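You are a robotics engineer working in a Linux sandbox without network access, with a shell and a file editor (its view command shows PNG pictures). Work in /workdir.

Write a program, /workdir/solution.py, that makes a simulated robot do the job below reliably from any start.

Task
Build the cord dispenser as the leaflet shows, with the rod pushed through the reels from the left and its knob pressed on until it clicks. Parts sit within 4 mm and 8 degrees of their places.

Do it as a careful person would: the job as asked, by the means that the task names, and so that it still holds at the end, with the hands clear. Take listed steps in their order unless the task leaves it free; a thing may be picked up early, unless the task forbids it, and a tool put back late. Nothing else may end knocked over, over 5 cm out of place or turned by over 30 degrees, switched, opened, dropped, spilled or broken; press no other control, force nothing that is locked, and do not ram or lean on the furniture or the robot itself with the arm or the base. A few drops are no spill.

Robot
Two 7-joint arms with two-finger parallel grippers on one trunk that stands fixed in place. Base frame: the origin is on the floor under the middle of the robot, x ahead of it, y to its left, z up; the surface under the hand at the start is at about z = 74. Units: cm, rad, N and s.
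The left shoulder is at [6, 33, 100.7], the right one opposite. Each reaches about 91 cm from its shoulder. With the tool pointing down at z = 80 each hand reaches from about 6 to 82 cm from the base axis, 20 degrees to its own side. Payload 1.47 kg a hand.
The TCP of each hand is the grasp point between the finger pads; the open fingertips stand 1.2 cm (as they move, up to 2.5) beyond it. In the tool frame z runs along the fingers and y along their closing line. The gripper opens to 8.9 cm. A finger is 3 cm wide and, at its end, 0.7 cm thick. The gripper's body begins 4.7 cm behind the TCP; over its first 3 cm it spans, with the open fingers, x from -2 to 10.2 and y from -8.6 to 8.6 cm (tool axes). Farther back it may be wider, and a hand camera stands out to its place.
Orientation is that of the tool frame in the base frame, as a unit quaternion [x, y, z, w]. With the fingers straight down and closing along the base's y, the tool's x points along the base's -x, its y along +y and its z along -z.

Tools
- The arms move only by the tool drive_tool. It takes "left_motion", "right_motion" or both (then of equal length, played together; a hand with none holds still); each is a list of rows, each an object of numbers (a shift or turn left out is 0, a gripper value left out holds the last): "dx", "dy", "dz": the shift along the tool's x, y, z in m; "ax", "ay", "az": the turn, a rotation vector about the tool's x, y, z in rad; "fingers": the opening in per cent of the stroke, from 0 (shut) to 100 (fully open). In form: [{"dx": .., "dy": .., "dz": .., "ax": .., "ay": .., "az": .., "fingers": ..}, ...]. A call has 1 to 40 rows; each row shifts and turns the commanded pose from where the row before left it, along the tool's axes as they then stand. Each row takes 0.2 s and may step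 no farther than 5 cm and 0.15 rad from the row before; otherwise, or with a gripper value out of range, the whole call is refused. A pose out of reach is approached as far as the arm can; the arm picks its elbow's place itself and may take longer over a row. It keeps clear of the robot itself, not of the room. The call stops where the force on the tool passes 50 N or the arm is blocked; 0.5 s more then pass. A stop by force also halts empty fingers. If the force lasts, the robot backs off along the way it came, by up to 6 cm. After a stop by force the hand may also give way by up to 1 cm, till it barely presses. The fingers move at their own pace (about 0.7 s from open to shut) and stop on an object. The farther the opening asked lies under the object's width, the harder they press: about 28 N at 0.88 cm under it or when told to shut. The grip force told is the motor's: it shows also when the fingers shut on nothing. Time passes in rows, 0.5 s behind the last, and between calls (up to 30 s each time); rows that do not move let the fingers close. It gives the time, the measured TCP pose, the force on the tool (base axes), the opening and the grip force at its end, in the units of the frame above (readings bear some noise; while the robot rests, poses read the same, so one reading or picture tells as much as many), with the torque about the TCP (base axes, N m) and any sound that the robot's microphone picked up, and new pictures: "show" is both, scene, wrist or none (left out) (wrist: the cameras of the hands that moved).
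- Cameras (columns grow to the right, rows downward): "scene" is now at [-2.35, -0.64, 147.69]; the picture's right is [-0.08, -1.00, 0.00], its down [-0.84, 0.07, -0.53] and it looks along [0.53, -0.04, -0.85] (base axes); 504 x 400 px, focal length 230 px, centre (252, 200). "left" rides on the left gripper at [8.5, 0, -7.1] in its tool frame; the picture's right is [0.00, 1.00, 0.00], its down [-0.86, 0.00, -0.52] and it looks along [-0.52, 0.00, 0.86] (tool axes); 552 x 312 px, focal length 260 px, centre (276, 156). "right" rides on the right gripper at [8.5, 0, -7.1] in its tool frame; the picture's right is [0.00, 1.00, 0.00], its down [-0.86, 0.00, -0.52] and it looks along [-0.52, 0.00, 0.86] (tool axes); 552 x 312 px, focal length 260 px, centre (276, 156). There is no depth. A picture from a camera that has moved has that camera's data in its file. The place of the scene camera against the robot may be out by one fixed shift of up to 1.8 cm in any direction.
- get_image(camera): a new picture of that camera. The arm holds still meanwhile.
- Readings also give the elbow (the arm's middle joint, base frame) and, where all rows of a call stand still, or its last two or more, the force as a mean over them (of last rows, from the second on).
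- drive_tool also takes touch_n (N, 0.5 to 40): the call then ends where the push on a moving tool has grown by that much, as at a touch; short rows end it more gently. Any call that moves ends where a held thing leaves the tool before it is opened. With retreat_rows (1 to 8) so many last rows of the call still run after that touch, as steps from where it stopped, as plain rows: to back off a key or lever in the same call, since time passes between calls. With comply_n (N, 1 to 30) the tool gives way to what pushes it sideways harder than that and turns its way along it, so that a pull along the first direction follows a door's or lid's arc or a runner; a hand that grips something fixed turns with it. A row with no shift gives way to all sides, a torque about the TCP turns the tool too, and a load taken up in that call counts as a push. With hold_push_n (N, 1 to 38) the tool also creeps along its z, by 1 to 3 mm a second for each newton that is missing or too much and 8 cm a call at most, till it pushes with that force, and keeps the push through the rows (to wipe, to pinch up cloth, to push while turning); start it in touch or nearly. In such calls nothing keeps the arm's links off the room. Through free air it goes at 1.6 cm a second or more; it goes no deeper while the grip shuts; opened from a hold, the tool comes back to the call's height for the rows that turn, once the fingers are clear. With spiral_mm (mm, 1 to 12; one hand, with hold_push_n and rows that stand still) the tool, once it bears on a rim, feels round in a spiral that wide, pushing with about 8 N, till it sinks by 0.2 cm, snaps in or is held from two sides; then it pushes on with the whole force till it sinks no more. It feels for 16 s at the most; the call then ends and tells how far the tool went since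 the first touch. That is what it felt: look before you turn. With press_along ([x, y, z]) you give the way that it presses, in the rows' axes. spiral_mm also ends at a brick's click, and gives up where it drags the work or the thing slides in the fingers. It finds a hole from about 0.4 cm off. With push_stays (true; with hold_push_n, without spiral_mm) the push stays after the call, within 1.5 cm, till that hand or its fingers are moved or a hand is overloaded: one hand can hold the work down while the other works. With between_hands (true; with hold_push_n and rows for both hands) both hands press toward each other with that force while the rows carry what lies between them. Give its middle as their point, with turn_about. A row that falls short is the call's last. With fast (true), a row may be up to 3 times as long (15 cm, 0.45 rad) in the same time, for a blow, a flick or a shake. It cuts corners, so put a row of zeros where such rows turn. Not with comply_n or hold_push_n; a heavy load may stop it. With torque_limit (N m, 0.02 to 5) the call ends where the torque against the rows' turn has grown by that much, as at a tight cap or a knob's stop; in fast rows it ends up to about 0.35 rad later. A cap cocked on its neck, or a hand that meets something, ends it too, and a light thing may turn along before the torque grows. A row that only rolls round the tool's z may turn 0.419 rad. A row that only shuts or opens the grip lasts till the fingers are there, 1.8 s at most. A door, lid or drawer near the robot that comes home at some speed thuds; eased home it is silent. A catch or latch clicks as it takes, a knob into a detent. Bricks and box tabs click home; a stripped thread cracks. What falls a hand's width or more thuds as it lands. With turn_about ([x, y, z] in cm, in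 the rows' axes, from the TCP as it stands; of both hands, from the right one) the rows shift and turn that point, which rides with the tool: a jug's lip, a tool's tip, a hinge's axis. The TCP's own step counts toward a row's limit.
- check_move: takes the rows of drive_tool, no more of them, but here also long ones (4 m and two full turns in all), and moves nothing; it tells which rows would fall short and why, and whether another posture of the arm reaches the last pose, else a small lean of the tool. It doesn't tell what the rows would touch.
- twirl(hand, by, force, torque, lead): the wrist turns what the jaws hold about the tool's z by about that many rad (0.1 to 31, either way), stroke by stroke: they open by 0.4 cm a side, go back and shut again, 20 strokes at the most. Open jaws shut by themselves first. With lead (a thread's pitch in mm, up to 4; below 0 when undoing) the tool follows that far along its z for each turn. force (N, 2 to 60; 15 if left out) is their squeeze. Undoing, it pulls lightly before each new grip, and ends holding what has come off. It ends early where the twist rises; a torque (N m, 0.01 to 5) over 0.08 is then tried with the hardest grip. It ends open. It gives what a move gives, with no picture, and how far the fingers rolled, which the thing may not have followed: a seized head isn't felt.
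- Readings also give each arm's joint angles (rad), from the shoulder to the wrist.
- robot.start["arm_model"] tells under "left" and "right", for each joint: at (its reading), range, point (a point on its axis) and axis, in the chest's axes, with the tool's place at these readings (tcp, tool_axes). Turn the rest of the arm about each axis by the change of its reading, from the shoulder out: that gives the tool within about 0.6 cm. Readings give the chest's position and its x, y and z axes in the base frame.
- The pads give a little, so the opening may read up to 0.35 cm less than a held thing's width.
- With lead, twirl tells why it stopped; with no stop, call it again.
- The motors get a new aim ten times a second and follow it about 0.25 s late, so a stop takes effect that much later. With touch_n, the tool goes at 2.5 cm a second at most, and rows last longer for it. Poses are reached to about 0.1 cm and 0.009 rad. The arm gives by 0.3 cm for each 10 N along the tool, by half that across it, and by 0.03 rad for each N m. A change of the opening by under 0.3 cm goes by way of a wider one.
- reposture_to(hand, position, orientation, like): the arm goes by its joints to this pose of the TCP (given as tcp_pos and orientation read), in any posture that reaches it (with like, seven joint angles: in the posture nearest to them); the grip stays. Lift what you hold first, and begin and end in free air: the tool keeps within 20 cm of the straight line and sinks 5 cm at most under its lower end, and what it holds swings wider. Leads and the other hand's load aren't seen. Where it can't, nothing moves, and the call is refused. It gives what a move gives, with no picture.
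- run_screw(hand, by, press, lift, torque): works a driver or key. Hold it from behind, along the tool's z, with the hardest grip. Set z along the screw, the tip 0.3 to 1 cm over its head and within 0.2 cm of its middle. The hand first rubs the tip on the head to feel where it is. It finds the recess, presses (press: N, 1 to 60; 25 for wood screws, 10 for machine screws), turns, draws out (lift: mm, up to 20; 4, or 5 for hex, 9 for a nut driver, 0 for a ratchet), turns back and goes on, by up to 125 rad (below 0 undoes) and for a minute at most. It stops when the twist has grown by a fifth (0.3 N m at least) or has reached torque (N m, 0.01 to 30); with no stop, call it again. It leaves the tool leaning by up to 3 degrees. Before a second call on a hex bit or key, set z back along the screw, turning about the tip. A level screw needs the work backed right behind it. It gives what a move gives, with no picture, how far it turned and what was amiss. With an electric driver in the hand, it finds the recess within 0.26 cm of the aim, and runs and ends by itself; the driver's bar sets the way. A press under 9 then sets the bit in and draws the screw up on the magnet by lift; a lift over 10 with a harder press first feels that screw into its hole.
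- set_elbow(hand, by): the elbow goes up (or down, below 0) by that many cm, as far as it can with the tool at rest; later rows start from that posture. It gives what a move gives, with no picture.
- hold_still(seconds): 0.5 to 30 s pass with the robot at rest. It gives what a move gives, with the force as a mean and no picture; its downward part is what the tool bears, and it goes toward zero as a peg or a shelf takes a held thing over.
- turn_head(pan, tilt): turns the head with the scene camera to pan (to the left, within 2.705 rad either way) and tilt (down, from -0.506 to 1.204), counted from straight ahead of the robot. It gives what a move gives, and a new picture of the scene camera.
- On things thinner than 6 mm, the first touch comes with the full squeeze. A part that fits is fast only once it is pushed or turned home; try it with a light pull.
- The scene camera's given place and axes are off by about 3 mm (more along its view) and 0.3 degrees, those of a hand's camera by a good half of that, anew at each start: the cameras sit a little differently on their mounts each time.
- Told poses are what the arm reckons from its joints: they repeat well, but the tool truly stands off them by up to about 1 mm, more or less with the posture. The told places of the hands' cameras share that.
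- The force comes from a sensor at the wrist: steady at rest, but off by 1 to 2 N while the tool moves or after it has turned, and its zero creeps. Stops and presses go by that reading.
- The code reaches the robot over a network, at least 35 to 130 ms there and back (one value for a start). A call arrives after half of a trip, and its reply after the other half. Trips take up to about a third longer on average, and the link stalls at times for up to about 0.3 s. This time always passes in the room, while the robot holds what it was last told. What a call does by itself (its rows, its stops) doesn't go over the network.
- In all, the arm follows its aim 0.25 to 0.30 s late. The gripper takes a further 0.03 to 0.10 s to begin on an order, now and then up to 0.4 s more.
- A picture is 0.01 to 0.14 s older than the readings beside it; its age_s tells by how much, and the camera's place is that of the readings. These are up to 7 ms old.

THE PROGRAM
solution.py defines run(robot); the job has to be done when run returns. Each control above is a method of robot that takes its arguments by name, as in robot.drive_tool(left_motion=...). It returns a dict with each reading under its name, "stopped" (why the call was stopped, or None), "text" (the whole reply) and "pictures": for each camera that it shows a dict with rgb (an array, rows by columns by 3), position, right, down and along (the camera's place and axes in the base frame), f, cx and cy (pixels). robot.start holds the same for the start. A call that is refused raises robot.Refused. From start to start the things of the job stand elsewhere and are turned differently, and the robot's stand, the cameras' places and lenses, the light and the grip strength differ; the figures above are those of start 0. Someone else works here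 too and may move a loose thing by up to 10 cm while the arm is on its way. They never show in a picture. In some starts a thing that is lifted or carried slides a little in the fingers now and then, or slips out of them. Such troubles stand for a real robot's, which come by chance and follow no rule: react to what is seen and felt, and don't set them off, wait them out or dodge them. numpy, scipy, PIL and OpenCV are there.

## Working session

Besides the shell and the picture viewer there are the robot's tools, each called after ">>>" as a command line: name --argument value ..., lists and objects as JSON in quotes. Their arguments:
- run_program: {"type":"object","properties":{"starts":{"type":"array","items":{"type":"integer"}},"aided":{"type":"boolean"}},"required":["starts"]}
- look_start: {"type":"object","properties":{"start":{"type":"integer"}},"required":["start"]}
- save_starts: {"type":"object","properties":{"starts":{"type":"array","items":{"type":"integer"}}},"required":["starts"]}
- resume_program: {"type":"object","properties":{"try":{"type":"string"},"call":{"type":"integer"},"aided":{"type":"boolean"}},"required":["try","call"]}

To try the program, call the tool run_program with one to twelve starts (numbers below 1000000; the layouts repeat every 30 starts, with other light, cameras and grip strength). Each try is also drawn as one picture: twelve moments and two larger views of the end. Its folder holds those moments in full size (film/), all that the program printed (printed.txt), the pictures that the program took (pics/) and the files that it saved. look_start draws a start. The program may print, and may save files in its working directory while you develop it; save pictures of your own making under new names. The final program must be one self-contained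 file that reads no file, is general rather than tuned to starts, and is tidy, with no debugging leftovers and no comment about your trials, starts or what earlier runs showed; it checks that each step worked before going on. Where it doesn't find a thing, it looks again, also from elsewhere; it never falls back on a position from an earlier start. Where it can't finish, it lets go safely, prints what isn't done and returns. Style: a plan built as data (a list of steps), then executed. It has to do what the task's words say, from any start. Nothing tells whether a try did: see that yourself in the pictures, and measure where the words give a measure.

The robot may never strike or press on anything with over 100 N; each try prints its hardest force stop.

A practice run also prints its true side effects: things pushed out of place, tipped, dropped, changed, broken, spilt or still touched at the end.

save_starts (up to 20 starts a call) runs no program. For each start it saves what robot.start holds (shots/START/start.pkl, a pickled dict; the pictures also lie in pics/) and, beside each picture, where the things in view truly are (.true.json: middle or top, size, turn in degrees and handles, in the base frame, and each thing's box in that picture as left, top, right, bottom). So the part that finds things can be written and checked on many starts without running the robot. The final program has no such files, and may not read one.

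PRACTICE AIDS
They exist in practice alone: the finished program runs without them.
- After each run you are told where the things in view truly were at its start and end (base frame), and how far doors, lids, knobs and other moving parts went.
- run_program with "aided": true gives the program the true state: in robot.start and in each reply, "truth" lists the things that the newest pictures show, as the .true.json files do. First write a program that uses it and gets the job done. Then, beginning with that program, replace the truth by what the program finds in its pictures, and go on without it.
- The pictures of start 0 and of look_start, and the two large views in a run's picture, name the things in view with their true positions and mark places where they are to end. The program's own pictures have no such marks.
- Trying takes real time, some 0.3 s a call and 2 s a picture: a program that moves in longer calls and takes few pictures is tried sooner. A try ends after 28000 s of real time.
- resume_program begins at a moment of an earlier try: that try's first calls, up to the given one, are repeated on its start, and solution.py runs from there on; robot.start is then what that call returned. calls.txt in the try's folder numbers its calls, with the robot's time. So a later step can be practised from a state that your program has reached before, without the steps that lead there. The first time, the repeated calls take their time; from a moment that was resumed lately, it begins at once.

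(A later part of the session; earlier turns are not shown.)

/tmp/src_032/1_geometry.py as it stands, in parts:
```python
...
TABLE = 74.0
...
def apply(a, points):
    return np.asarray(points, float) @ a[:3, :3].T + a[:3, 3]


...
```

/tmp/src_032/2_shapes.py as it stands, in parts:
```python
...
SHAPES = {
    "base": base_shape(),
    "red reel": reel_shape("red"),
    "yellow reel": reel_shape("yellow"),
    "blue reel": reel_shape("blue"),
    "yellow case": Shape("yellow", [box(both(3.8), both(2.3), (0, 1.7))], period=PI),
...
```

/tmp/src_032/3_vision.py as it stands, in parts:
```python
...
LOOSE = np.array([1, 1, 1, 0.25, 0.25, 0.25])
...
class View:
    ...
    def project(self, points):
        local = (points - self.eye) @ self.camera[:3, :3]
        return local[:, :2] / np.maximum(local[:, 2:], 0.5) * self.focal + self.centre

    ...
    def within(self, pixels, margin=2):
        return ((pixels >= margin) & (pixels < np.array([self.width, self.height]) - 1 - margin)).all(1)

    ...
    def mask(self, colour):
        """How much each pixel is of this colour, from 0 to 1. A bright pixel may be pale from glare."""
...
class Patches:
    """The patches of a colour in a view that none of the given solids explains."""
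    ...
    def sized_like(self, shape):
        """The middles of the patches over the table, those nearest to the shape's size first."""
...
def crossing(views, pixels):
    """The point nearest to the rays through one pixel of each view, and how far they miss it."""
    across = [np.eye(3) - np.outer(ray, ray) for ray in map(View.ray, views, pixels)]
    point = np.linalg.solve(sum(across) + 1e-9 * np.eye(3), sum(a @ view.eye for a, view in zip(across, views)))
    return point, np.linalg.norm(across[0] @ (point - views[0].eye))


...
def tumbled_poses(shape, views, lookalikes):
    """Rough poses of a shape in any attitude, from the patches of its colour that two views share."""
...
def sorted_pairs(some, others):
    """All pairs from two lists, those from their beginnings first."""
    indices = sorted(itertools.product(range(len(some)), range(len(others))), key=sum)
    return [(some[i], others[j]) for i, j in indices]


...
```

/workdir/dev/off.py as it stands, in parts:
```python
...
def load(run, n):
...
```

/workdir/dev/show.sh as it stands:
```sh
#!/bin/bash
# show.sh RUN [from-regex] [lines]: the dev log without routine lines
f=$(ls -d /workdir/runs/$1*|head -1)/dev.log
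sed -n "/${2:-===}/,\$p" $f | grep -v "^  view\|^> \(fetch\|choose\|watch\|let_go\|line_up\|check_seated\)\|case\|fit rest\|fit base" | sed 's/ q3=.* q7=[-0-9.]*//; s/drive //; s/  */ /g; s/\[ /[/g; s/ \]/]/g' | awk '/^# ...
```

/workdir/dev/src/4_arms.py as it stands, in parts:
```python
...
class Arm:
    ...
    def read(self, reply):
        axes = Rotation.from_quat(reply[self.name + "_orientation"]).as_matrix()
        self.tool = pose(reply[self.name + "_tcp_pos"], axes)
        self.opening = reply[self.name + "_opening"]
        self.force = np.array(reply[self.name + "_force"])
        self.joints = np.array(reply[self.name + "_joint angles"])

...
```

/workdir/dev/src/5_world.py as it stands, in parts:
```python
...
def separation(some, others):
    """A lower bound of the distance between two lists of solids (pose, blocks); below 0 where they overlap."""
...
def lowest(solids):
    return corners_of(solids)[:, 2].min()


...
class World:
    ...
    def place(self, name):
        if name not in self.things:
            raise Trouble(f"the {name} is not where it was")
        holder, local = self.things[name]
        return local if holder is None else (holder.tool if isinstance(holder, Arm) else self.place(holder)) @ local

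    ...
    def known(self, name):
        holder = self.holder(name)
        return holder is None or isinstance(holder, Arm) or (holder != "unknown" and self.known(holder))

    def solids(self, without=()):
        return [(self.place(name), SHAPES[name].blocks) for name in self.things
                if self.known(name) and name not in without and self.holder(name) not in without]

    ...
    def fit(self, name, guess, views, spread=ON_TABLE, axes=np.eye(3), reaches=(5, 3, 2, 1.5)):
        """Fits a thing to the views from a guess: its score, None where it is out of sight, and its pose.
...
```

```bash
cd /workdir
dev/show.sh 034_start43 "=== step 11" 60; echo ------; dev/show.sh 034_start39 "=== step 9" 28; echo -----; dev/show.sh 034_start71 "=== step 9" 32
```

```text
=== step 11 comb on its pins (after call 267)
 way left->left z[0. -0. -1.] w1.6 o3.8 cpu 0.0
> pick comb
 fit comb 0.83 moved [-0.04 0.05 0.01] err[0.02 -0.03 -0.02]
#272 t450.8 l n13 {'touch_n': 5} p[49.12 7.55 78.24] F[-0.2 -0.1 0.2] o3.8 g0.0 
 fit comb 0.84 moved [-0.01 -0.04 -0.01] rot [-0.09 -0.01 -0.06] err[0.01 -0.07 -0.02]
#276 t455.9 l n8 {} p[53.21 1.25 87.15] F[-0.5 -0.1 0.] o0.0 g22.7 STOP row 8 (left hand): the held thing left the tool; the commanded pose is now the 
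!!! a part slipped out of the fingers
> recover
=== step 11 comb on its pins (after call 276)
> hunt comb
 locate comb 0.00 cpu 0.3
> hunt comb
 locate comb 0.00 cpu 0.1
> hunt comb
 locate comb 0.00 cpu 0.2
> hunt comb
 locate comb 0.02 at [47.53 7.59 75.41] up [0.25 0.31 -0.92] err[0.13 0.19 0.61] cpu 0.4
#305 t501.1 repos r n0 {} p[54.39 -10.01 101.] F[0.6 0.4 -0.4] o8.89 g0.1 
> hunt comb
 locate comb 0.00 cpu 0.1
 search base 0.40 at [60.01 -3.04 74.] err[0.11 0.16 0.07]
> hunt comb
 locate comb 0.87 at [47.49 7.53 74.74] up [-0.01 1. -0.06] err[0.09 0.13 -0.06] cpu 0.6
 locate comb 0.85 at [47.45 7.46 74.82] up [-0. 1. -0.02] err[0.05 0.06 0.02] cpu 1.2
 way left->right z[0.02 -0. -1.] w3.0 o5.2 cpu 0.2
> pick comb
 fit comb 0.81 moved [0.02 -0.01 -0.01] err[0.06 0.06 -0.04]
#324 t538.0 l n14 {'touch_n': 5} p[48. 11.59 76.61] F[-0.2 -0.5 0.2] o5.17 g0.0 
 fit comb 0.88 moved [0.01 0.04 -0.01] rot [0.06 -0.01 0.33] err[0.07 0.09 -0.05]
> pass_on comb
 held1 comb [0.87] first 0.65 n91 moved [-0.02 -0. 0.39] nominal+ [-0.02 -0. 0.39] rot [-0.82 -4.7 -0.15] err[-0.04 0.04 -0.]
!!! a pose is out of the right hand's reach
> recover
=== step 11 comb on its pins (after call 331)
> pass_on comb
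 held1 comb [0.87] first 0.87 n1 moved [0. 0. 0.] nominal+ [-0.02 -0. 0.39] rot [-0.82 -4.7 -0.15] err[0.02 0.03 0.04]
!!! a pose is out of the right hand's reach
> recover
> put_down comb
#340 t573.2 l n13 {'touch_n': 3} p[38.42 -5.85 76.69] F[0.2 0. 0.1] o3.0 g27.5 STOP row 13 (left hand): touch asked; the 
=== step 11 comb on its pins (after call 343)
#345 t582.3 repos l n0 {} p[43.96 21.99 97.99] F[0. 0.1 -0.5] o8.89 g0.1 
 search rest 0.93 at [42.91 24.64 73.99] err[-0.09 0.14 -1.01]
> hunt comb
 locate comb 0.78 at [42.65 -5.85 74.75] up [-0.02 -1. -0.02] err[-0.05 0.05 -0.05] cpu 1.0
#356 t613.9 repos r n0 {} p[44.74 -9.81 87.28] F[0.4 -0.2 -0.4] o8.89 g0.1 
 locate comb 0.87 at [42.7 -5.87 74.76] up [0. 1. 0.03] err[0. 0.03 -0.04] cpu 1.4
 way right->left z[0. -0.03 -1.] w3.0 o5.2 cpu 0.2
> pick comb
 fit comb 0.79 moved [-0.02 -0.02 -0.04] err[-0.02 0.01 0.]
#366 t631.2 r n14 {'touch_n': 5} p[38.46 -5.65 76.66] F[0.3 -0.3 0.2] o5.21 g0.1 
 fit comb 0.84 moved [0.02 0.02 0.07] rot [-0.04 0.07 0.15] err[0. 0.03 0.07]
> pass_on comb
 held1 comb [0.89] first 0.89 n1 moved [0. 0. 0.] nominal+ [0. 0. 0.] rot [0. 0. 0.] err[0.12 0.13 0.02]
 fit comb 0.91 moved [0.07 -0.17 -0.18] rot [-0.68 -0.99 0.69] err[0.14 -0.11 -0.17]
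#377 t657.4 l n12 {'touch_n': 5} p[54.64 -14.49 89.09] F[-0.1 0. -0.1] o3.76 g0.0 
 fit comb 0.94 moved [-0.07 0.02 0.08] rot [-0.49 0.88 -0.55] err[0.11 0. -0.09]
#379 t659.6 l n7 {'touch_n': 5} p[54.67 -16. 86.52] F[-0.1 0.3 0.] o3.76 g0.0 
 held2 comb [0.83] first 0.83 n91 moved [0.03 -0.05 -0.22] nominal+ [0.03 -0.05 -0.22] rot [1.27 0.15 0.34] err[-0.04 0.05 0.01]
------
=== step 9 knob on the rod (after call 237)
> review rod
 offset rod [-0.06 0.02 -0.08] rot [-0. -0.04 -0.05]
 reviewed rod [0.9, 0.9, 0.53] off [-0.05 -0. -0.07] err[0.07 -0.11 -0.06]
 way right->right z[-0.41 -0.11 -0.91] w2.2 o4.4 cpu 0.3
> pick knob
 fit knob 0.83 moved [-0.21 0.37 -0.07] err[-0.24 -0.04 -0.08]
#245 t410.6 r n14 {'touch_n': 5} p[54.49 -25.75 77.22] F[0.2 -0.1 -0.3] o4.44 g0.0 
 fit knob 0.0 moved [0.36 0.08 -0.] rot [0.01 0. 0.] err[7.22 2.04 -0.08]
!!! the knob is not between the fingers
> recover
=== step 9 knob on the rod (after call 248)
> review rod
 offset rod [-0.05 -0. -0.07] rot [-0. -0.06 0.01]
 reviewed rod [0.89, 0.89, 0.46] off [-0.04 -0. -0.1] err[0.06 -0.08 -0.06]
 search knob 0.56 at [47.37 -27.93 74.] err[-0.03 -0.13 -0.]
 search knob 0.77 at [47.3 -27.83 73.99] err[-0.1 -0.03 -0.01]
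 way right->right z[0.41 -0.11 -0.91] w2.2 o4.4 cpu 0.4
> pick knob
 fit knob 0.83 moved [0.27 -0.03 -0.07] err[0.18 -0.06 -0.08]
#262 t437.6 r n14 {'touch_n': 5} p[47.32 -27.78 77.3] F[0.1 0.2 -0.1] o4.36 g0.0 
 fit knob 0.77 moved [0.1 -0.01 0.02] rot [0.04 0.01 0.] err[0.28 -0.07 -0.05]
 held2 knob [0.78] first 0.78 n91 moved [0.04 -0.01 -0.06] nominal+ [0.04 -0.01 -0.06] rot [0.79 1.24 -0.37] err[-0.05 0.06 -0.05]
#273 t466.9 r n7 {'touch_n': 5} p[55.42 -9.16 79.14] F[-0.1 -0.2 -0.1] o2.16 g28.0 
 held2 knob [0.66] first 0.66 n1 moved [-0. 0. -0.05] nominal+ [0.03 -0. -0.11] rot [0.86 0.16 -0.4] err[-0.06 -0.05 0.01]
#276 t469.6 r n2 {'touch_n': 5} p[55.41 -9.21 79.03] F[-0.2 0.2 0.2] o2.16 g28.4 
 held2 knob [0.67] first 0.67 n1 moved [0. -0. 0.01] nominal+ [0.04 -0.01 -0.11] rot [0.76 0.49 -0.35] err[-0.08 0.01 -0.06]
#282 t486.6 l n11 {'touch_n': 5} p[55.22 15.29 80.08] F[0.1 0.1 0.] o0.0 g22.7 
-----
=== step 9 knob on the rod (after call 241)
> review rod
 offset rod [-0.13 0.03 -0.07] rot [0. -0.01 -0.14]
 reviewed rod [0.62, 0.61, 0.34] off [-0.13 0.04 -0.07] err[0.05 0.08 -0.04]
 way right->right z[-0.43 0. -0.9] w2.2 o4.4 cpu 0.3
> pick knob
 fit knob 0.9 moved [-0.12 0.08 -0.03] err[-0.12 -0.08 -0.08]
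#249 t399.7 r n14 {'touch_n': 5} p[47.19 -18.25 77.28] F[0.1 -0.1 0.] o4.37 g0.0 
 fit knob 0.91 moved [-0.07 -0.03 0.03] rot [0.01 -0.03 0.] err[-0.18 -0.11 -0.05]
#253 t406.5 r n20 {} p[55.81 -17.14 80.67] F[-1. -0.8 0.3] o0.0 g19.4 STOP row 18 (right hand): the held thing left the tool; the commanded pose is now th 
!!! a part slipped out of the fingers
> recover
=== step 9 knob on the rod (after call 254)
> review rod
 offset rod [-0.13 0.04 -0.07] rot [0. -0.01 -0.05]
 reviewed rod [0.59, 0.59, 0.35] off [-0.16 0.04 -0.03] err[0.07 0.12 -0.01]
#262 t419.7 repos r n0 {} p[52.03 -9.08 101.] F[-2.2 0.3 0.2] o8.88 g0.0 
> hunt knob
 locate knob 0.76 at [51.05 -15.1 74.96] up [-1. -0.06 0.07] err[0.05 -0.1 -0.14] cpu 1.7
 search comb 0.81 at [35.18 -12.62 73.99] err[-0.02 -0.01 -0.01]
 locate knob 0.81 at [51.02 -15.13 75.08] up [-1. -0.03 0.04] err[0.02 -0.13 -0.02] cpu 1.9
 way right->right z[0. 0. -1.] w2.2 o4.4 cpu 0.0
> pick knob
 fit knob 0.84 moved [0.02 0.02 -0.07] err[0.02 -0.11 -0.07]
#277 t449.8 r n14 {'touch_n': 5} p[51.31 -16.06 76.64] F[0.1 0.1 -0.2] o4.41 g0.1 
 fit knob 0.85 moved [-0.06 0.06 -0.04] rot [-0.03 -0.01 0.25] err[-0.03 -0.05 -0.11]
 held2 knob [0.8] first 0.80 n1 moved [-0.06 0. -0.02] nominal+ [-0.06 0. -0.02] rot [0. -0.06 -0.47] err[0.01 -0.05 -0.02]
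#288 t470.8 r n7 {'touch_n': 5} p[58.4 -12.92 80.48] F[-0.1 -0.1 0.] o2.12 g27.8 
 held2 knob [0.74] first 0.74 n1 moved [0.01 -0.01 -0.04] nominal+ [-0.04 -0.01 -0.06] rot [-0. -1.19 0.02] err[0.02 -0.08 -0.05]
#291 t473.4 r n2 {'touch_n': 5} p[58.42 -12.91 80.5] F[-0.1 -0.1 -0.3] o2.12 g27.6 
 held2 knob [0.74] first 0.74 n1 moved [-0.01 0. 0.02] nominal+ [-0.05 -0. -0.04] rot [0. -0.85 -0.18] err[0.02 -0.09 0.04]
#296 t488.0 repos l n0 {} p[58.65 10.48 85.21] F[-0.3 0.1 -0.5] o0.0 g22.6 
```

```bash
cd /workdir; grep -h "set_e" -B1 runs/034_start*/dev.log | grep '^#' | cut -c1-130 | head -40; grep -c "snap" runs/034_start*/dev.log
```

```text
#17 t38.6 drive l n14 {} p[46.41 -2.57 86.89] F[-0.3 -0.2  0.1] o5.7 g25.0 q3=0.47 q7=2.43   
#18 t39.6 set_e l n0 {'by': 2.3204714478496555} p[46.36 -2.56 86.9 ] F[-0.3 -0.2  0.1] o5.7 g24.9 q3=0.47 q7=2.43   
#146 t263.3 drive r n13 {} p[ 52.53 -24.82  83.46] F[-1.  -2.8 -2.1] o5.59 g24.4 q3=-0.48 q7=-1.02   
#147 t264.3 set_e r n0 {'by': 2.6552338017890946} p[ 52.51 -24.83  83.48] F[-0.7 -2.7 -2.3] o5.59 g25.4 q3=-0.43 q7=-1.01   
#138 t248.7 drive r n18 {} p[ 40.88 -21.72  85.8 ] F[ 1.  -0.6 -1.5] o5.59 g25.5 q3=-0.46 q7=-1.03   
#139 t249.6 set_e r n0 {'by': 2.016313035090377} p[ 40.89 -21.72  85.81] F[ 1.1 -0.6 -1.6] o5.59 g24.8 q3=-0.46 q7=-1.03   
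#230 t401.7 drive r n21 {} p[ 44.79 -19.09  79.84] F[ 0.2 -1.7 -0.6] o2.16 g24.7 q3=1.16 q7=-2.25   
#231 t403.4 set_e r n0 {'by': 11.27849070406559} p[ 44.86 -19.05  79.85] F[ 0.1 -1.3 -0.8] o2.16 g25.3 q3=0.51 q7=-2.68   
#244 t409.4 drive r n27 {} p[ 57.84 -18.57  79.88] F[-0.4  0.4 -0.4] o2.2 g27.8 q3=1.05 q7=-2.21   
#245 t410.9 set_e r n0 {'by': 9.6414382608734} p[ 57.85 -18.59  79.92] F[-0.5  0.  -0.6] o2.2 g27.7 q3=0.38 q7=-2.53   
#384 t673.7 drive l n5 {} p[55.95 -2.38 87.21] F[0.4 0.  0.9] o1.6 g28.0 q3=-0.60 q7=1.74   
#385 t674.7 set_e l n0 {'by': 3.18117616653214} p[55.89 -2.27 87.17] F[ 0.2 -0.1  1. ] o1.6 g28.2 q3=-0.44 q7=1.80   
#128 t223.1 drive l n16 {} p[48.23  0.91 87.01] F[ 0.2 -0.4  0.6] o5.47 g27.9 q3=0.65 q7=-0.80   
#129 t224.0 set_e l n0 {'by': 2.4684707617009707} p[48.23  0.9  86.99] F[ 0.2 -0.4  0.6] o5.47 g27.6 q3=0.65 q7=-0.80   
#96 t211.5 drive r n11 {} p[ 45.97 -21.77  83.42] F[ 0.   0.1 -0.5] o5.57 g24.1 q3=0.53 q7=-0.97   
#97 t212.5 set_e r n0 {'by': 2.283540090840006} p[ 45.98 -21.8   83.41] F[ 0.1  0.  -0.6] o5.57 g23.6 q3=0.53 q7=-0.97   
#134 t279.1 drive r n18 {} p[ 46.04 -21.8   85.95] F[ 0.5 -0.2 -0.7] o5.6 g23.7 q3=0.46 q7=-0.93   
#135 t280.1 set_e r n0 {'by': 2.054309819094641} p[ 46.07 -21.78  85.95] F[ 0.5 -0.1 -0.9] o5.6 g23.7 q3=0.46 q7=-0.93   
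#172 t347.1 drive r n11 {} p[ 67.   -15.82  83.55] F[-0.1  0.  -0.4] o5.5 g23.5 q3=0.53 q7=-0.55   
#173 t348.3 set_e r n0 {'by': 3.2099646698136723} p[ 67.02 -15.83  83.43] F[-0.2 -0.3 -0.6] o5.5 g23.2 q3=0.30 q7=-0.62   
#266 t519.5 drive r n20 {} p[ 67.02 -12.4   79.85] F[-0.2  0.1 -0.2] o2.18 g24.2 q3=1.01 q7=-1.91   
#267 t521.2 set_e r n0 {'by': 9.528464249489602} p[ 67.08 -12.43  79.79] F[-0.3  0.3 -0.3] o2.18 g24.3 q3=0.33 q7=-2.29   
#257 t426.5 drive r n19 {} p[ 58.26 -16.26  79.88] F[-1.6 -3.4  5.5] o2.15 g28.2 q3=0.93 q7=-2.19   
#258 t427.9 set_e r n0 {'by': 7.478336761835948} p[ 58.21 -16.15  79.86] F[-2.2 -3.7  5.4] o2.15 g27.8 q3=0.33 q7=-2.46   
#246 t411.6 drive r n22 {} p[ 46.28 -13.44  79.81] F[ 0.9  1.3 -0.7] o2.16 g27.6 q3=0.54 q7=-2.67   
#247 t412.6 set_e r n0 {'by': 2.671763285466085} p[ 46.31 -13.47  79.81] F[ 0.9  1.4 -0.6] o2.16 g27.9 q3=0.43 q7=-2.68   
#281 t485.8 drive l n28 {} p[41.1   2.43 87.25] F[ 0.  -0.1 -0.2] o1.61 g27.8 q3=0.48 q7=2.32   
#282 t486.7 set_e l n0 {'by': 2.041753095020141} p[41.1   2.44 87.22] F[ 0.4  0.  -0.4] o1.61 g28.0 q3=0.48 q7=2.32   
runs/034_start29/dev.log:1
runs/034_start3/dev.log:1
runs/034_start37/dev.log:1
runs/034_start39/dev.log:1
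runs/034_start43/dev.log:1
runs/034_start65/dev.log:1
runs/034_start66/dev.log:1
runs/034_start67/dev.log:1
runs/034_start68/dev.log:1
runs/034_start69/dev.log:1
runs/034_start70/dev.log:1
runs/034_start71/dev.log:1
```

```bash
cd /workdir; sed -n '/after call 276/,/after call 331/p' runs/034_start43/dev.log | grep -v "fit base" | head -64 | cut -c1-130; cat dev/mont.py
```

```text
=== step 11 comb on its pins (after call 276)
#277 t459.9 drive l n13 {} p[ 49.56  -4.7  101.12] F[0.2 0.1 0.5] o8.89 g0.0 q3=0.03 q7=1.18   
#278 t460.9 drive l n2 {} p[ 49.66  -4.68 100.97] F[-0.1  0.2  0.6] o8.89 g0.1 q3=0.03 q7=1.18   
  view 86 left
#280 t462.9 drive l n4 {} p[ 49.58   7.35 100.93] F[0.  0.  0.3] o8.89 g0.1 q3=-0.07 q7=0.99   
#281 t464.0 drive l n2 {} p[ 49.57   7.34 101.  ] F[0.1 0.1 0.5] o8.89 g0.1 q3=-0.07 q7=0.99   
  view 87 left
> hunt comb
    locate comb 0.00  cpu 0.3
#283 t467.0 drive l n5 {} p[ 58.51  -5.83 101.1 ] F[0.2 0.1 0.6] o8.89 g0.2 q3=0.00 q7=1.02   
#284 t468.8 drive l n2 {} p[ 58.43  -6.02 101.  ] F[0.3 0.1 0.5] o8.89 g0.0 q3=0.00 q7=1.03   
  view 88 left
#286 t470.5 drive l n4 {} p[ 58.34   5.97 100.93] F[ 0.2 -0.2  0.5] o8.89 g0.1 q3=-0.05 q7=0.85   
#287 t471.6 drive l n2 {} p[ 58.39   5.97 101.05] F[-0.1  0.   0.8] o8.89 g0.1 q3=-0.05 q7=0.85   
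  view 89 left
> hunt comb
    locate comb 0.00  cpu 0.1
#289 t473.3 drive l n3 {} p[ 54.31   7.91 100.93] F[0.1 0.4 0.9] o8.89 g0.0 q3=-0.04 q7=0.89   
#290 t474.3 drive l n2 {} p[ 54.41   7.99 100.95] F[-0.1  0.3  0.8] o8.89 g0.0 q3=-0.04 q7=0.88   
  view 90 left
#292 t477.7 drive l n4 {} p[ 54.33  19.95 100.98] F[-0.3 -0.4  0.6] o8.89 g0.0 q3=-0.25 q7=0.60   
#293 t478.7 drive l n2 {} p[ 54.36  19.98 100.98] F[ 0.  -0.2  0.6] o8.89 g0.1 q3=-0.24 q7=0.61   
  view 91 left
> hunt comb
    locate comb 0.00  cpu 0.2
#295 t486.1 drive l n31 {} p[ 45.63   7.98 101.01] F[ 0.1  0.8 -1.4] o8.89 g0.0 q3=-0.14 q7=-2.73   
#296 t487.1 drive l n2 {} p[ 45.62   7.99 101.  ] F[-0.2  0.5 -1.5] o8.89 g0.0 q3=-0.14 q7=-2.73   
  view 92 left
#298 t489.3 drive l n4 {} p[ 45.58  19.99 100.97] F[-0.6  0.2 -1.6] o8.89 g0.1 q3=-0.20 q7=-2.94   
#299 t490.3 drive l n2 {} p[ 45.58  19.99 100.98] F[-0.5  0.4 -1.3] o8.89 g0.1 q3=-0.20 q7=-2.94   
  view 93 left
> hunt comb
    locate comb 0.02 at [47.53  7.59 75.41] up [ 0.25  0.31 -0.92] err[0.13 0.19 0.61] cpu 0.4
#301 t496.5 drive r n21 {} p[ 54.31 -21.92 101.04] F[ 0.5 -0.1 -0.8] o8.89 g0.1 q3=0.33 q7=0.33   
#302 t497.5 drive r n2 {} p[ 54.42 -21.91 101.03] F[ 0.4 -0.1 -0.3] o8.89 g0.1 q3=0.33 q7=0.33   
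  view 94 right
#304 t499.6 drive r n4 {} p[ 54.42  -9.97 101.03] F[ 0.7  0.2 -1.2] o8.89 g0.2 q3=0.58 q7=0.76   
#305 t501.1 repos r n0 {} p[ 54.39 -10.01 101.  ] F[ 0.6  0.4 -0.4] o8.89 g0.1 q3=0.03 q7=0.83   
#306 t502.1 drive r n2 {} p[ 54.38 -10.01 101.03] F[ 0.5  0.4 -0.6] o8.89 g0.1 q3=0.03 q7=0.83   
  view 95 right
> hunt comb
    locate comb 0.00  cpu 0.1
#308 t509.5 drive r n30 {} p[ 45.62 -22.06 101.04] F[0.5 0.5 0.1] o8.89 g0.1 q3=-0.02 q7=-2.95   
#309 t510.5 drive r n2 {} p[ 45.61 -22.04 101.02] F[0.7 0.2 0.1] o8.89 g0.0 q3=-0.02 q7=-2.95   
  view 96 right
#311 t512.6 drive r n4 {} p[ 45.62  -9.98 100.95] F[ 1.3  0.1 -0.4] o8.89 g0.0 q3=0.01 q7=-2.73   
#312 t513.7 drive r n2 {} p[ 45.61 -10.04 101.07] F[0.3 0.3 0.3] o8.89 g0.1 q3=0.01 q7=-2.73   
  view 97 right
    search base 0.40 at [60.01 -3.04 74.  ] err[0.11 0.16 0.07]
> hunt comb
    locate comb 0.87 at [47.49  7.53 74.74] up [-0.01  1.   -0.06] err[ 0.09  0.13 -0.06] cpu 0.6
#314 t518.6 drive l n9 {} p[44.7   8.23 87.45] F[-0.5  0.2 -1.2] o8.89 g0.0 q3=-0.05 q7=-2.72   
#315 t519.6 drive l n2 {} p[44.71  8.22 87.48] F[-0.6  0.1 -1.4] o8.89 g0.1 q3=-0.05 q7=-2.72   
  view 98 left
#317 t526.2 drive l n25 {} p[49.92  9.34 87.07] F[-0.3  0.2  0.3] o8.89 g0.0 q3=-0.28 q7=-0.61   
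#318 t527.2 drive l n2 {} p[49.94  9.32 87.21] F[-0.3  0.1  0.4] o8.89 g0.1 q3=-0.28 q7=-0.60   
  view 99 left
    locate comb 0.85 at [47.45  7.46 74.82] up [-0.    1.   -0.02] err[0.05 0.06 0.02] cpu 1.2
> fetch comb
> choose_way comb
  way left->right z[ 0.02 -0.   -1.  ] w3.0 o5.2 cpu 0.2
> pick comb
#320 t532.1 drive l n10 {} p[47.8  11.58 85.81] F[-0.1  0.3 -0.3] o5.17 g0.1 q3=-0.21 q7=-1.25   
#321 t533.1 drive l n2 {} p[47.83 11.66 84.6 ] F[-0.4  0.   0. ] o5.17 g0.1 q3=-0.21 q7=-1.25   
import sys
from PIL import Image
# mont.py out cols scale rot files...
out,cols,sc,rot=sys.argv[1],int(sys.argv[2]),float(sys.argv[3]),int(sys.argv[4])
ims=[Image.open(f).convert('RGB').rotate(rot,expand=True) for f in sys.argv[5:]]
ims=[i.resize((int(i.width*sc),int(i.height*sc)),Image.LANCZOS) for i in ims]
w=max(i.width for i in ims);h=max(i.height for i in ims)
W=Image.new('RGB',(w*cols,h*((len(ims)+cols-1)//cols)))
for j,im in enumerate(ims): W.paste(im,((j%cols)*w,(j//cols)*h))
W.save(out)
```

```bash
cd /workdir; sed -n '/^def tumbled_poses/,/^def [a-z_]*(.*/p' dev/src/3_vision.py; grep -n "^def \|^class " dev/src/3_vision.py
```

```text
def tumbled_poses(shape, views, lookalikes):
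    """Rough poses of a shape in any attitude, from the patches of its colour that two views share."""
    colour = "dark brown" if shape.colour == "brown" else shape.colour
    scale = 0.5 if shape.radius > 3 and shape.painted > 8 else 1.0
    patches = [Patches(view, colour, lookalikes, scale) for view in views]

    def by_colour(place, reach):
        scores, pixels = zip(*[patch.vote(shape, place, reach) for patch in patches])
        point, miss = crossing(views, pixels)
        return np.mean(scores) - 0.2 * miss, centred(shape, place, point)

    def by_edges(score, place):
        for view in views:
            _, _, offsets, strength = edge_matches(shape.outline(apply(inverse(place), view.eye))[::2], place, view, 4)
            score += 0.5 * np.mean(strength / (1 + (offsets / 3) ** 2))
        return score, place

    def wriggled(place):
        best = by_edges(*by_colour(place, 0.4))
        for step, axis in itertools.product((0.16, -0.16, 0.07, -0.07), (X, Y, Z)):
            tried = centred(shape, turn(axis, step) @ best[1], apply(best[1], shape.paint_middle))
            best = max(best, by_edges(*by_colour(tried, 0.4)), key=first)
        return best

    points, found = [], []
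    for pixels in sorted_pairs(*[patch.sized_like(shape)[:6] for patch in patches]):
        point, miss = crossing(views, pixels)
        if (miss < 0.5 + 0.1 * shape.radius and TABLE - 1 < point[2] < TABLE + 11
                and all(np.linalg.norm(point - other) > 2 for other in points)):
            points.append(point)
    for point in points[:3]:
        places = [centred(shape, attitude, point) for attitude in attitudes(shape)]
        places = [place for place in places if apply(place, shape.corners)[:, 2].min() > TABLE - 1.5
                  and apply(place, shape.middle)[2] < TABLE + 11]
        votes = [by_colour(place, 0.3 * np.sqrt(shape.painted)) for place in places]
        least = max(0.1, 0.7 * max(map(first, votes), default=0))
        found += [by_edges(*vote) for vote in votes if vote[0] > least]
    return distinct(shape, [wriggled(place) for place in distinct(shape, found, 16)], 12)


def sorted_pairs(some, others):
20:def fingertip(opening):
27:def finger_blocks(opening):
37:class View:
132:def hidden(points, eye, solids, skin):
142:def visible_edges(shape, place, view, others):
152:def edge_matches(rows, place, view, reach):
163:def refine(shape, place, views, spread, axes=np.eye(3), others=(), reaches=(5, 3, 2, 1.5), anchor=None):
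194:def agreement(shape, place, view, others=(), trust=0.0):
213:def gleam_swing(view, place, axis):
228:class Patches:
267:def centred(shape, attitude, point):
272:def distinct(shape, scored, keep):
284:def standing_poses(shape, view, others):
296:def crossing(views, pixels):
304:def attitudes(shape):
314:def tumbled_poses(shape, views, lookalikes):
354:def sorted_pairs(some, others):
360:def find_leaflet(views, others):
383:def finger_edges(opening):
395:def camera_on_fingers(pictures, opening):
```

```bash
cd /workdir; python dev/mont.py /tmp/m.png 2 0.55 0 runs/034_start43/ov_08{6,7}.jpg runs/034_start43/ov_09{2,3,6,7}.jpg; sed -n 228,266p dev/src/3_vision.py; sed -n 1,19p dev/src/3_vision.py; sed -n 37,131p dev/src/3_vision.py
```

```text
class Patches:
    """The patches of a colour in a view that none of the given solids explains."""

    def __init__(self, view, colour, solids, scale):
        free = view.open & view.uncovered(solids)
        mask = view.mask(colour) * free
        self.view, self.scale = view, scale
        self.evidence = cv2.resize(np.where(free, mask, 0.3).astype(np.float32), None, fx=scale, fy=scale,
                                   interpolation=cv2.INTER_AREA)
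        _, _, stats, centres = cv2.connectedComponentsWithStats((mask > 0.5).astype(np.uint8))
        self.areas, self.centres = stats[1:, cv2.CC_STAT_AREA], centres[1:]

    def sized_like(self, shape):
        """The middles of the patches over the table, those nearest to the shape's size first."""
        found = []
        for area, centre in zip(self.areas, self.centres):
            spot = self.view.on_level(centre, TABLE + 1.5)
            share = area / self.view.scale_at(spot) ** 2 / shape.painted
            if 0.1 < share < 12 and all(a < v < b for v, (a, b) in zip(spot, TABLE_AREA)):
                found.append((abs(np.log(share)), centre))
        return [centre for _, centre in sorted(found, key=first)]

    def vote(self, shape, place, reach):
        """Slides the shape's outline by up to reach cm: the best score and the pixel of the paint's middle there."""
        middle = apply(place, shape.paint_middle)
        pixel, inside = self.view.project(middle[None])[0], self.view.draw(place, shape.paint, self.scale)
        if inside.sum() < 6:
            return -1.0, pixel
        x, y, w, h = cv2.boundingRect(inside)
        rim, reach = max(2, int(0.12 * np.sqrt(inside.sum()))), int(reach * self.view.scale_at(middle) * self.scale) + 1
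        inside = np.pad(inside[y:y + h, x:x + w], rim)
        band = cv2.dilate(inside, np.ones((2 * rim + 1,) * 2, np.uint8)) - inside
        template = (inside / inside.sum() - 0.6 * band / band.sum()).astype(np.float32)
        pad = reach + rim
        window = np.pad(self.evidence, pad)[y:y + h + 2 * pad, x:x + w + 2 * pad]
        _, score, _, best = cv2.minMaxLoc(cv2.matchTemplate(window, template, cv2.TM_CCORR))
        return score, pixel + (np.array(best) - reach) / self.scale



# ---------------------------------------------------------------- pictures

CAMERA_MOUNT = pose((8.5, 0, -7.056), Rotation.from_rotvec((-0.4258, -0.4258, 1.5277)).as_matrix())

# Hue range in degrees and the saturation from which a pixel counts half.
COLOURS = {"wood": (22, 38, 0.28), "brown": (8, 34, 0.24), "red": (-18, 10, 0.36), "yellow": (38, 60, 0.45),
           "green": (105, 155, 0.28), "teal": (163, 203, 0.24), "blue": (208, 240, 0.28), "print": (-30, 330, 0.36),
           "dark brown": (10, 25, 0.24)}

ON_TABLE = np.array([3, 3, 0.05, 0.003, 0.003, 0.5])
UNMOVED = np.array([0.15, 0.15, 0.05, 0.003, 0.003, 0.025])
LOOSE = np.array([1, 1, 1, 0.25, 0.25, 0.25])
IN_FINGERS = np.array([0.6, 0.03, 0.6, 0.012, 0.2, 0.012])
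UNTURNED = np.array([0.6, 0.03, 0.6, 0.001, 0.001, 0.001])
ON_AXLE = np.array([0.5, 0.1, 0.05, 0.002, 0.002, 0.002])
AT_REST = np.array([0.03, 0.03, 0.03, 0.012, 0.012, 0.012])


class View:
    """A picture with its camera's pose and the solids (pose, blocks) that stand in front of things."""

    def __init__(self, picture, camera, screens=()):
        self.rgb = np.asarray(picture["rgb"])
        self.camera, self.screens = camera, list(screens)
        self.focal, self.centre = picture["f"], np.array([picture["cx"], picture["cy"]]) - 0.5
        self.height, self.width = self.rgb.shape[:2]
        self.smooth = cv2.GaussianBlur(self.rgb.astype(np.float32), (0, 0), 0.6)
        self.open = self.uncovered(self.screens)
        top, low = self.smooth.max(2), self.smooth.min(2)
        grey = self.smooth[(top - low < 0.35 * top) & (top > 45) & (top < 245) & self.open]
        if len(grey) < 500:
            grey = np.full((1, 3), 128.0)
        self.level = float(np.median(grey))
        tint = np.median(grey / grey.mean(1, keepdims=True), axis=0).astype(np.float32)
        self.hsv = cv2.cvtColor(self.smooth / tint, cv2.COLOR_RGB2HSV)
        self.masks = {}

    @property
    def eye(self):
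        return self.camera[:3, 3]

    def project(self, points):
        local = (points - self.eye) @ self.camera[:3, :3]
        return local[:, :2] / np.maximum(local[:, 2:], 0.5) * self.focal + self.centre

    def ray(self, pixel):
        return unit(self.camera[:3, :3] @ np.r_[(pixel - self.centre) / self.focal, 1])

    def on_level(self, pixel, z):
        """Where the ray through a pixel meets the height z."""
        ray = self.ray(pixel)
        return self.eye + ray * (z - self.eye[2]) / min(ray[2], -0.02)

    def scale_at(self, point):
        """Pixels per cm."""
        return self.focal / np.linalg.norm(point - self.eye)

    def within(self, pixels, margin=2):
        return ((pixels >= margin) & (pixels < np.array([self.width, self.height]) - 1 - margin)).all(1)

    def shows(self, shape, place):
        """The share of a shape that lies in the picture and clear of the hands."""
        points = apply(place, shape.edges[:, :3])
        pixels = self.project(points)
        columns, rows = pixels[self.within(pixels) & ((points - self.eye) @ self.camera[:3, 2] > 2)].astype(int).T
        return self.open[rows, columns].sum() / len(points)

    def draw(self, place, corner_sets, scale=1.0):
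        canvas = np.zeros((int(self.height * scale), int(self.width * scale)), np.uint8)
        for corners in corner_sets:
            points = apply(place, corners)
            if ((points - self.eye) @ self.camera[:3, 2]).max() > 1:
                pixels = ((self.project(points) + 0.5) * scale - 0.5) * 8
                cv2.fillConvexPoly(canvas, cv2.convexHull(np.round(pixels).astype(np.int32)), 1, shift=3)
        return canvas

    def uncovered(self, solids):
        covered = np.zeros((self.height, self.width), np.uint8)
        for place, blocks in solids:
            covered |= self.draw(place, [block.corners for block in blocks])
        return cv2.dilate(covered, np.ones((3, 3), np.uint8)) == 0

    def mask(self, colour):
        """How much each pixel is of this colour, from 0 to 1. A bright pixel may be pale from glare."""
        if colour not in self.masks:
            low, high, strength = COLOURS[colour]
            hue, saturation, value = np.moveaxis(self.hsv, 2, 0)
            hue, shade = (hue + 30) % 360 - 30, np.clip(0.5 * (55 - value), 0, 15)
            saturation = saturation * np.maximum(1, value / self.level)
            self.masks[colour] = (np.clip((np.minimum(hue - low, high - hue) + shade) / 4 + 0.5, 0, 1)
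                                  * np.clip((saturation - strength) / 0.16 + 0.5, 0, 1)
                                  * np.clip((value - 8) / 10, 0, 1)).astype(np.float32)
        return self.masks[colour]

    def edge_offsets(self, pixels, normals, reach):
        """Along each normal: the offset of the likeliest edge within reach, and its strength."""
        steps = np.arange(-reach - 1, reach + 1.01, 0.5)
        profile = 0
        for aside in (-1, 0, 1):
            at = pixels + aside * normals[:, ::-1] * (1, -1)
            grid = (at[:, None] + steps[None, :, None] * normals[:, None]).astype(np.float32)
            profile = profile + cv2.remap(self.smooth, grid[..., 0], grid[..., 1], cv2.INTER_LINEAR,
                                          borderMode=cv2.BORDER_REPLICATE) / 3
        slope = np.linalg.norm(profile[:, 2:] - profile[:, :-2], axis=2) * 110 / self.level
        steps = steps[1:-1]
        peak = (slope[:, 1:-1] >= slope[:, :-2]) & (slope[:, 1:-1] >= slope[:, 2:])
        best = (peak * np.sqrt(slope[:, 1:-1]) * np.exp(-0.5 * (steps[1:-1] / reach) ** 2)).argmax(1) + 1
        rows = np.arange(len(slope))
        a, b, c = (slope[rows, best + k] for k in (-1, 0, 1))
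        offsets = steps[best] + 0.5 * np.clip(0.5 * (a - c) / np.minimum(a - 2 * b + c, -1e-6), -1, 1)
        return offsets, peak[rows, best - 1] * np.clip((b - 2.5) / 9, 0, 1)
```

View /tmp/m.png

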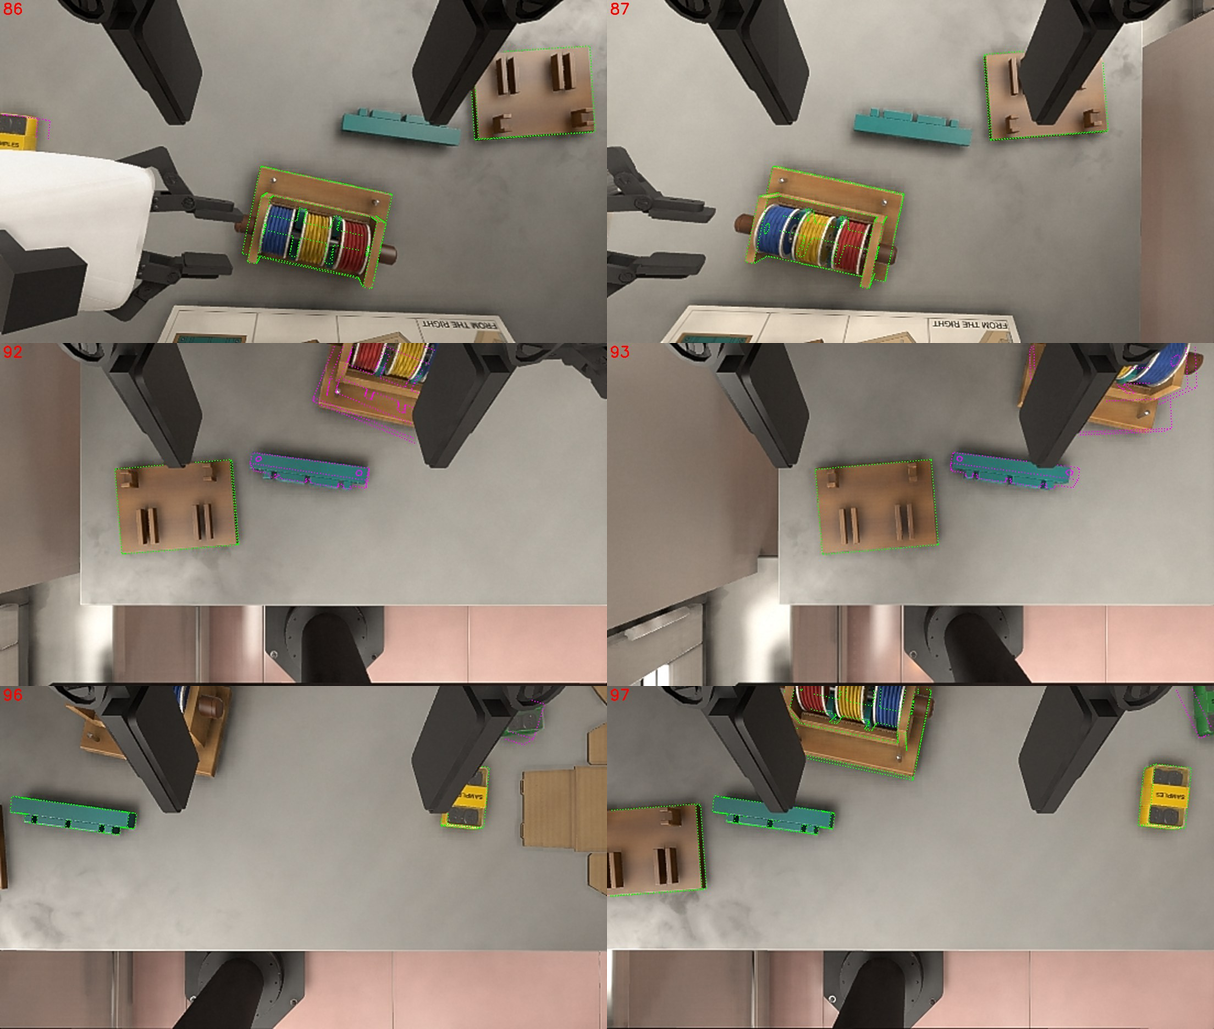

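```bash
cd /workdir; export OMP_NUM_THREADS=1 OPENBLAS_NUM_THREADS=1; cat > /tmp/t.py <<'E'
exec(open('/workdir/dev/off.py').read())
for n in (80,84,86,87,88,90,92,93,96,97,98,99):
    job,v,arm=load('034_start43',n)
    p=v.project(np.array([[47.2,7.5,75.6]]))[0].astype(int)
    if not v.within(p[None])[0]: print(n,'out'); continue
    w=(slice(p[1]-2,p[1]+3),slice(p[0]-10,p[0]+10))
    print(n,arm.name,np.median(v.hsv[w].reshape(-1,3),0),np.median(v.smooth[w].reshape(-1,3),0),'mask',v.mask('teal')[w].mean().round(2),'level',v.level, 'open', v.open[w].mean())
job,v2,arm=load('034_start43',87); _,v1,_=load('034_start43',86)
w=job.world
print({k:(h if not isinstance(h,Arm) else h.name) for k,(h,l) in w.things.items()})
print('leaflet',w.place('leaflet') if w.known('leaflet') else None)
shape=SHAPES['comb']
look=[(w.place(o), SHAPES[o].blocks) for o in w.things if w.known(o) and SHAPES[o].colour in (shape.colour,'print')]
for v in (v1,v2):
    P=Patches(v,'teal',look,0.5); print(P.sized_like(shape), sorted(P.areas)[-4:])
print(len(tumbled_poses(shape,[v1,v2],look)))
E
python /tmp/t.py
```

```text
80 right [199.74   0.13 222.86] [204.85 215.03 208.01] mask 0.15 level 154.36785888671875 open 1.0
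84 left [186.54   0.05 119.59] [120.05 120.55 112.13] mask 0.0 level 128.95004272460938 open 1.0
86 left [185.95   0.34 136.91] [ 94.88 133.4  128.19] mask 1.0 level 132.9990997314453 open 1.0
87 left [184.18   0.54 143.35] [ 69.56 139.09 133.71] mask 1.0 level 141.1569366455078 open 1.0
88 left [187.82   0.27 152.13] [111.77 147.68 141.31] mask 0.68 level 131.85504150390625 open 0.6
90 left [184.34   0.52 123.2 ] [ 61.83 119.73 114.43] mask 1.0 level 119.97857666015625 open 1.0
92 left [182.81   0.59 112.53] [ 48.25 110.33 105.43] mask 1.0 level 151.2779541015625 open 1.0
93 left [183.22   0.63 122.28] [ 47.55 119.04 113.59] mask 1.0 level 137.70001220703125 open 1.0
96 right [183.32   0.46 122.01] [ 68.23 119.73 115.35] mask 1.0 level 151.0384979248047 open 1.0
97 right [182.78   0.48 117.2 ] [ 63.02 115.12 110.72] mask 1.0 level 152.88308715820312 open 0.89
98 left [182.19   0.62 104.55] [ 41.79 103.2   98.69] mask 1.0 level 141.53492736816406 open 1.0
99 left [183.04   0.46 126.84] [ 71.89 124.96 119.24] mask 0.99 level 136.44549560546875 open 1.0
{'first divider': 'base', 'second divider': 'base', 'rod': 'base', 'base': None, 'red reel': 'base', 'yellow reel': 'base', 'blue reel': 'base', 'rest': None, 'knob': 'base', 'yellow case': None, 'leaflet': None, 'green case': None}
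leaflet [[-0.08  1.    0.   80.5 ]
 [-1.   -0.08  0.   -1.  ]
 [ 0.    0.    1.   74.  ]
 [ 0.    0.    0.    1.  ]]
[array([190.51, 195.38])] [np.int32(1975)]
[array([273.44, 195.64])] [np.int32(2213)]
2
```

```bash
cd /workdir; export OMP_NUM_THREADS=1 OPENBLAS_NUM_THREADS=1; sed -n 267,313p dev/src/3_vision.py; sed -n 194,212p dev/src/3_vision.py; cat > /tmp/t.py <<'E'
exec(open('/workdir/dev/off.py').read())
for a,b in ((86,87),(88,89),(90,91),(92,93),(96,97)):
    job,v2,arm=load('034_start43',b); _,v1,_=load('034_start43',a)
    w=job.world; shape=SHAPES['comb']; views=[v1,v2]; name='comb'
    look=[(w.place(o), SHAPES[o].blocks) for o in w.things if w.known(o) and SHAPES[o].colour in (shape.colour,'print')]
    ps=[Patches(v,'teal',look,0.5).sized_like(shape) for v in views]
    print(a,b,[crossing(views,px) for px in sorted_pairs(*ps)])
    for g in tumbled_poses(shape,views,look):
        s,p=w.fit(name,g,views,LOOSE,reaches=(6,4,3,2,1.5)); solid=[(p,shape.blocks)]
        print('   ',round(s or 0,2),apply(p,shape.middle),p[2,:3],'h',round(lowest(solid)-TABLE,2),'sep',round(separation(solid,w.solids([name])),2))
E
python /tmp/t.py
```

```text
def centred(shape, attitude, point):
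    """The pose with this attitude that has the middle of the shape's paint at the point."""
    return pose(point - apply(attitude, shape.paint_middle)) @ attitude


def distinct(shape, scored, keep):
    """The best poses, of which no two are alike."""
    chosen = []
    for _, place in sorted(scored, key=first, reverse=True):
        if len(chosen) == keep:
            break
        swings = [angle(place, p) if shape.period else np.linalg.norm(place[:3, 2] - p[:3, 2]) for p in chosen]
        if all(gap(place, p) > 2 or swing > 0.45 for p, swing in zip(chosen, swings)):
            chosen.append(place)
    return chosen


def standing_poses(shape, view, others):
    """Rough poses of a shape in its usual stance on the table."""
    patches, stance = Patches(view, shape.colour, others, 0.5 if shape.radius > 5 else 1.0), shape.stances[0]
    height, found = TABLE + apply(stance, shape.paint_middle)[2], []
    for centre, yaw in itertools.product(patches.sized_like(shape)[:5], np.arange(0, shape.period or 0.1, PI / 18)):
        place = centred(shape, turn(Z, yaw) @ stance, view.on_level(centre, height))
        score, pixel = patches.vote(shape, place, min(0.6 * shape.radius, 5))
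        if score > 0.15:
            found.append((score, centred(shape, place, view.on_level(pixel, height))))
    return distinct(shape, found, 4)


def crossing(views, pixels):
    """The point nearest to the rays through one pixel of each view, and how far they miss it."""
    across = [np.eye(3) - np.outer(ray, ray) for ray in map(View.ray, views, pixels)]
    point = np.linalg.solve(sum(across) + 1e-9 * np.eye(3), sum(a @ view.eye for a, view in zip(across, views)))
    return point, np.linalg.norm(across[0] @ (point - views[0].eye))


@functools.cache
def attitudes(shape):
    """Turns of a shape that cover all its looks."""
    count = 110 if shape.period else int(17 * max(3, shape.radius) ** 2)
    turns = []
    for k in range(count):
        tipped = turn(Z, k * PI * (3 - np.sqrt(5))) @ turn(Y, np.arccos(1 - (2 * k + 1) / count))
        turns += [tipped @ turn(Z, roll) for roll in np.arange(0, shape.period or 0.1, PI / 9)]
    return turns


def agreement(shape, place, view, others=(), trust=0.0):
    """From 0 to 1: how well edges and colour in the view bear the shape out. None if too little of it shows.

    trust is the least that the colour counts for.
    """
    rows = visible_edges(shape, place, view, others)
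    if len(rows) < 0.12 * len(shape.edges):
        return None
    _, _, offsets, strength = edge_matches(rows, place, view, 3)
    edges = np.mean(strength / (1 + offsets ** 4))
    probes = apply(place, shape.paint_probes)
    in_front = [(p, [b for b in blocks if hidden(probes, view.eye, [(p, [b])], 0.05).any()]) for p, blocks in others]
    painted = (view.draw(place, shape.paint) > 0) & view.open
    area = painted & view.uncovered(in_front)
    if area.sum() < max(25, 0.2 * painted.sum()):
        return None
    return float(edges * np.clip(view.mask(shape.colour)[area].mean() / 0.55, trust, 1))


86 87 [(array([47.42,  7.35, 73.81]), np.float64(0.03373267182973265))]
    0.39 [47.53  7.06 73.39] [ 0.31  0.03 -0.95] h -3.78 sep 2.73
    0.2 [46.84  8.19 72.13] [ 0.23  0.27 -0.93] h -4.78 sep 2.34
88 89 [(array([42.17,  7.87, 61.97]), np.float64(0.20861350220012617))]
90 91 [(array([44.04,  7.14, 61.93]), np.float64(0.2852707479058392))]
92 93 [(array([47.78,  7.49, 74.03]), np.float64(0.04892414617007223))]
    0.44 [47.53  7.59 75.41] [ 0.25  0.31 -0.92] h -1.6 sep 2.48
96 97 [(array([47.69,  8.06, 74.22]), np.float64(0.03470459146070107))]
    0.87 [47.49  7.53 74.74] [-0.01  1.   -0.06] h -0.18 sep 2.5
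    0.51 [47.72  7.94 73.2 ] [-0.02  0.78 -0.62] h -2.48 sep 1.84
    0.37 [47.15  6.36 74.6 ] [ 0.22  0.03 -0.97] h -2.11 sep 3.38
```

```bash
cd /workdir; grep -c "hunt rod" runs/03[124]*/dev.log | tr '\n' ' ' | sed 's/runs\///g;s/\/dev.log//g'; echo; f=$(grep -l "hunt rod" runs/034*/dev.log | head -1); dev/show.sh $(basename $(dirname $f)) "=== step 7" 40
```

```text
031_start50:0 031_start51:0 031_start52:0 031_start53:0 031_start54:0 031_start55:0 031_start56:0 031_start57:0 031_start59:0 031_start60:0 031_start61:0 031_start62:0 032_start0:0 032_start1:0 032_start19:0 032_start26:0 032_start29:0 032_start3:0 032_start36:0 032_start37:0 032_start39:0 032_start43:0 032_start63:0 032_start64:0 034_start29:0 034_start3:0 034_start37:0 034_start39:0 034_start43:0 034_start65:0 034_start66:0 034_start67:0 034_start68:0 034_start69:0 034_start70:0 034_start71:0 dirname: missing operand
Try 'dirname --help' for more information.
basename: missing operand
Try 'basename --help' for more information.
ls: cannot access '/workdir/runs/===': No such file or directory
ls: cannot access 'step': No such file or directory
ls: cannot access '7*': No such file or directory
sed: can't read /dev.log: No such file or directory
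```

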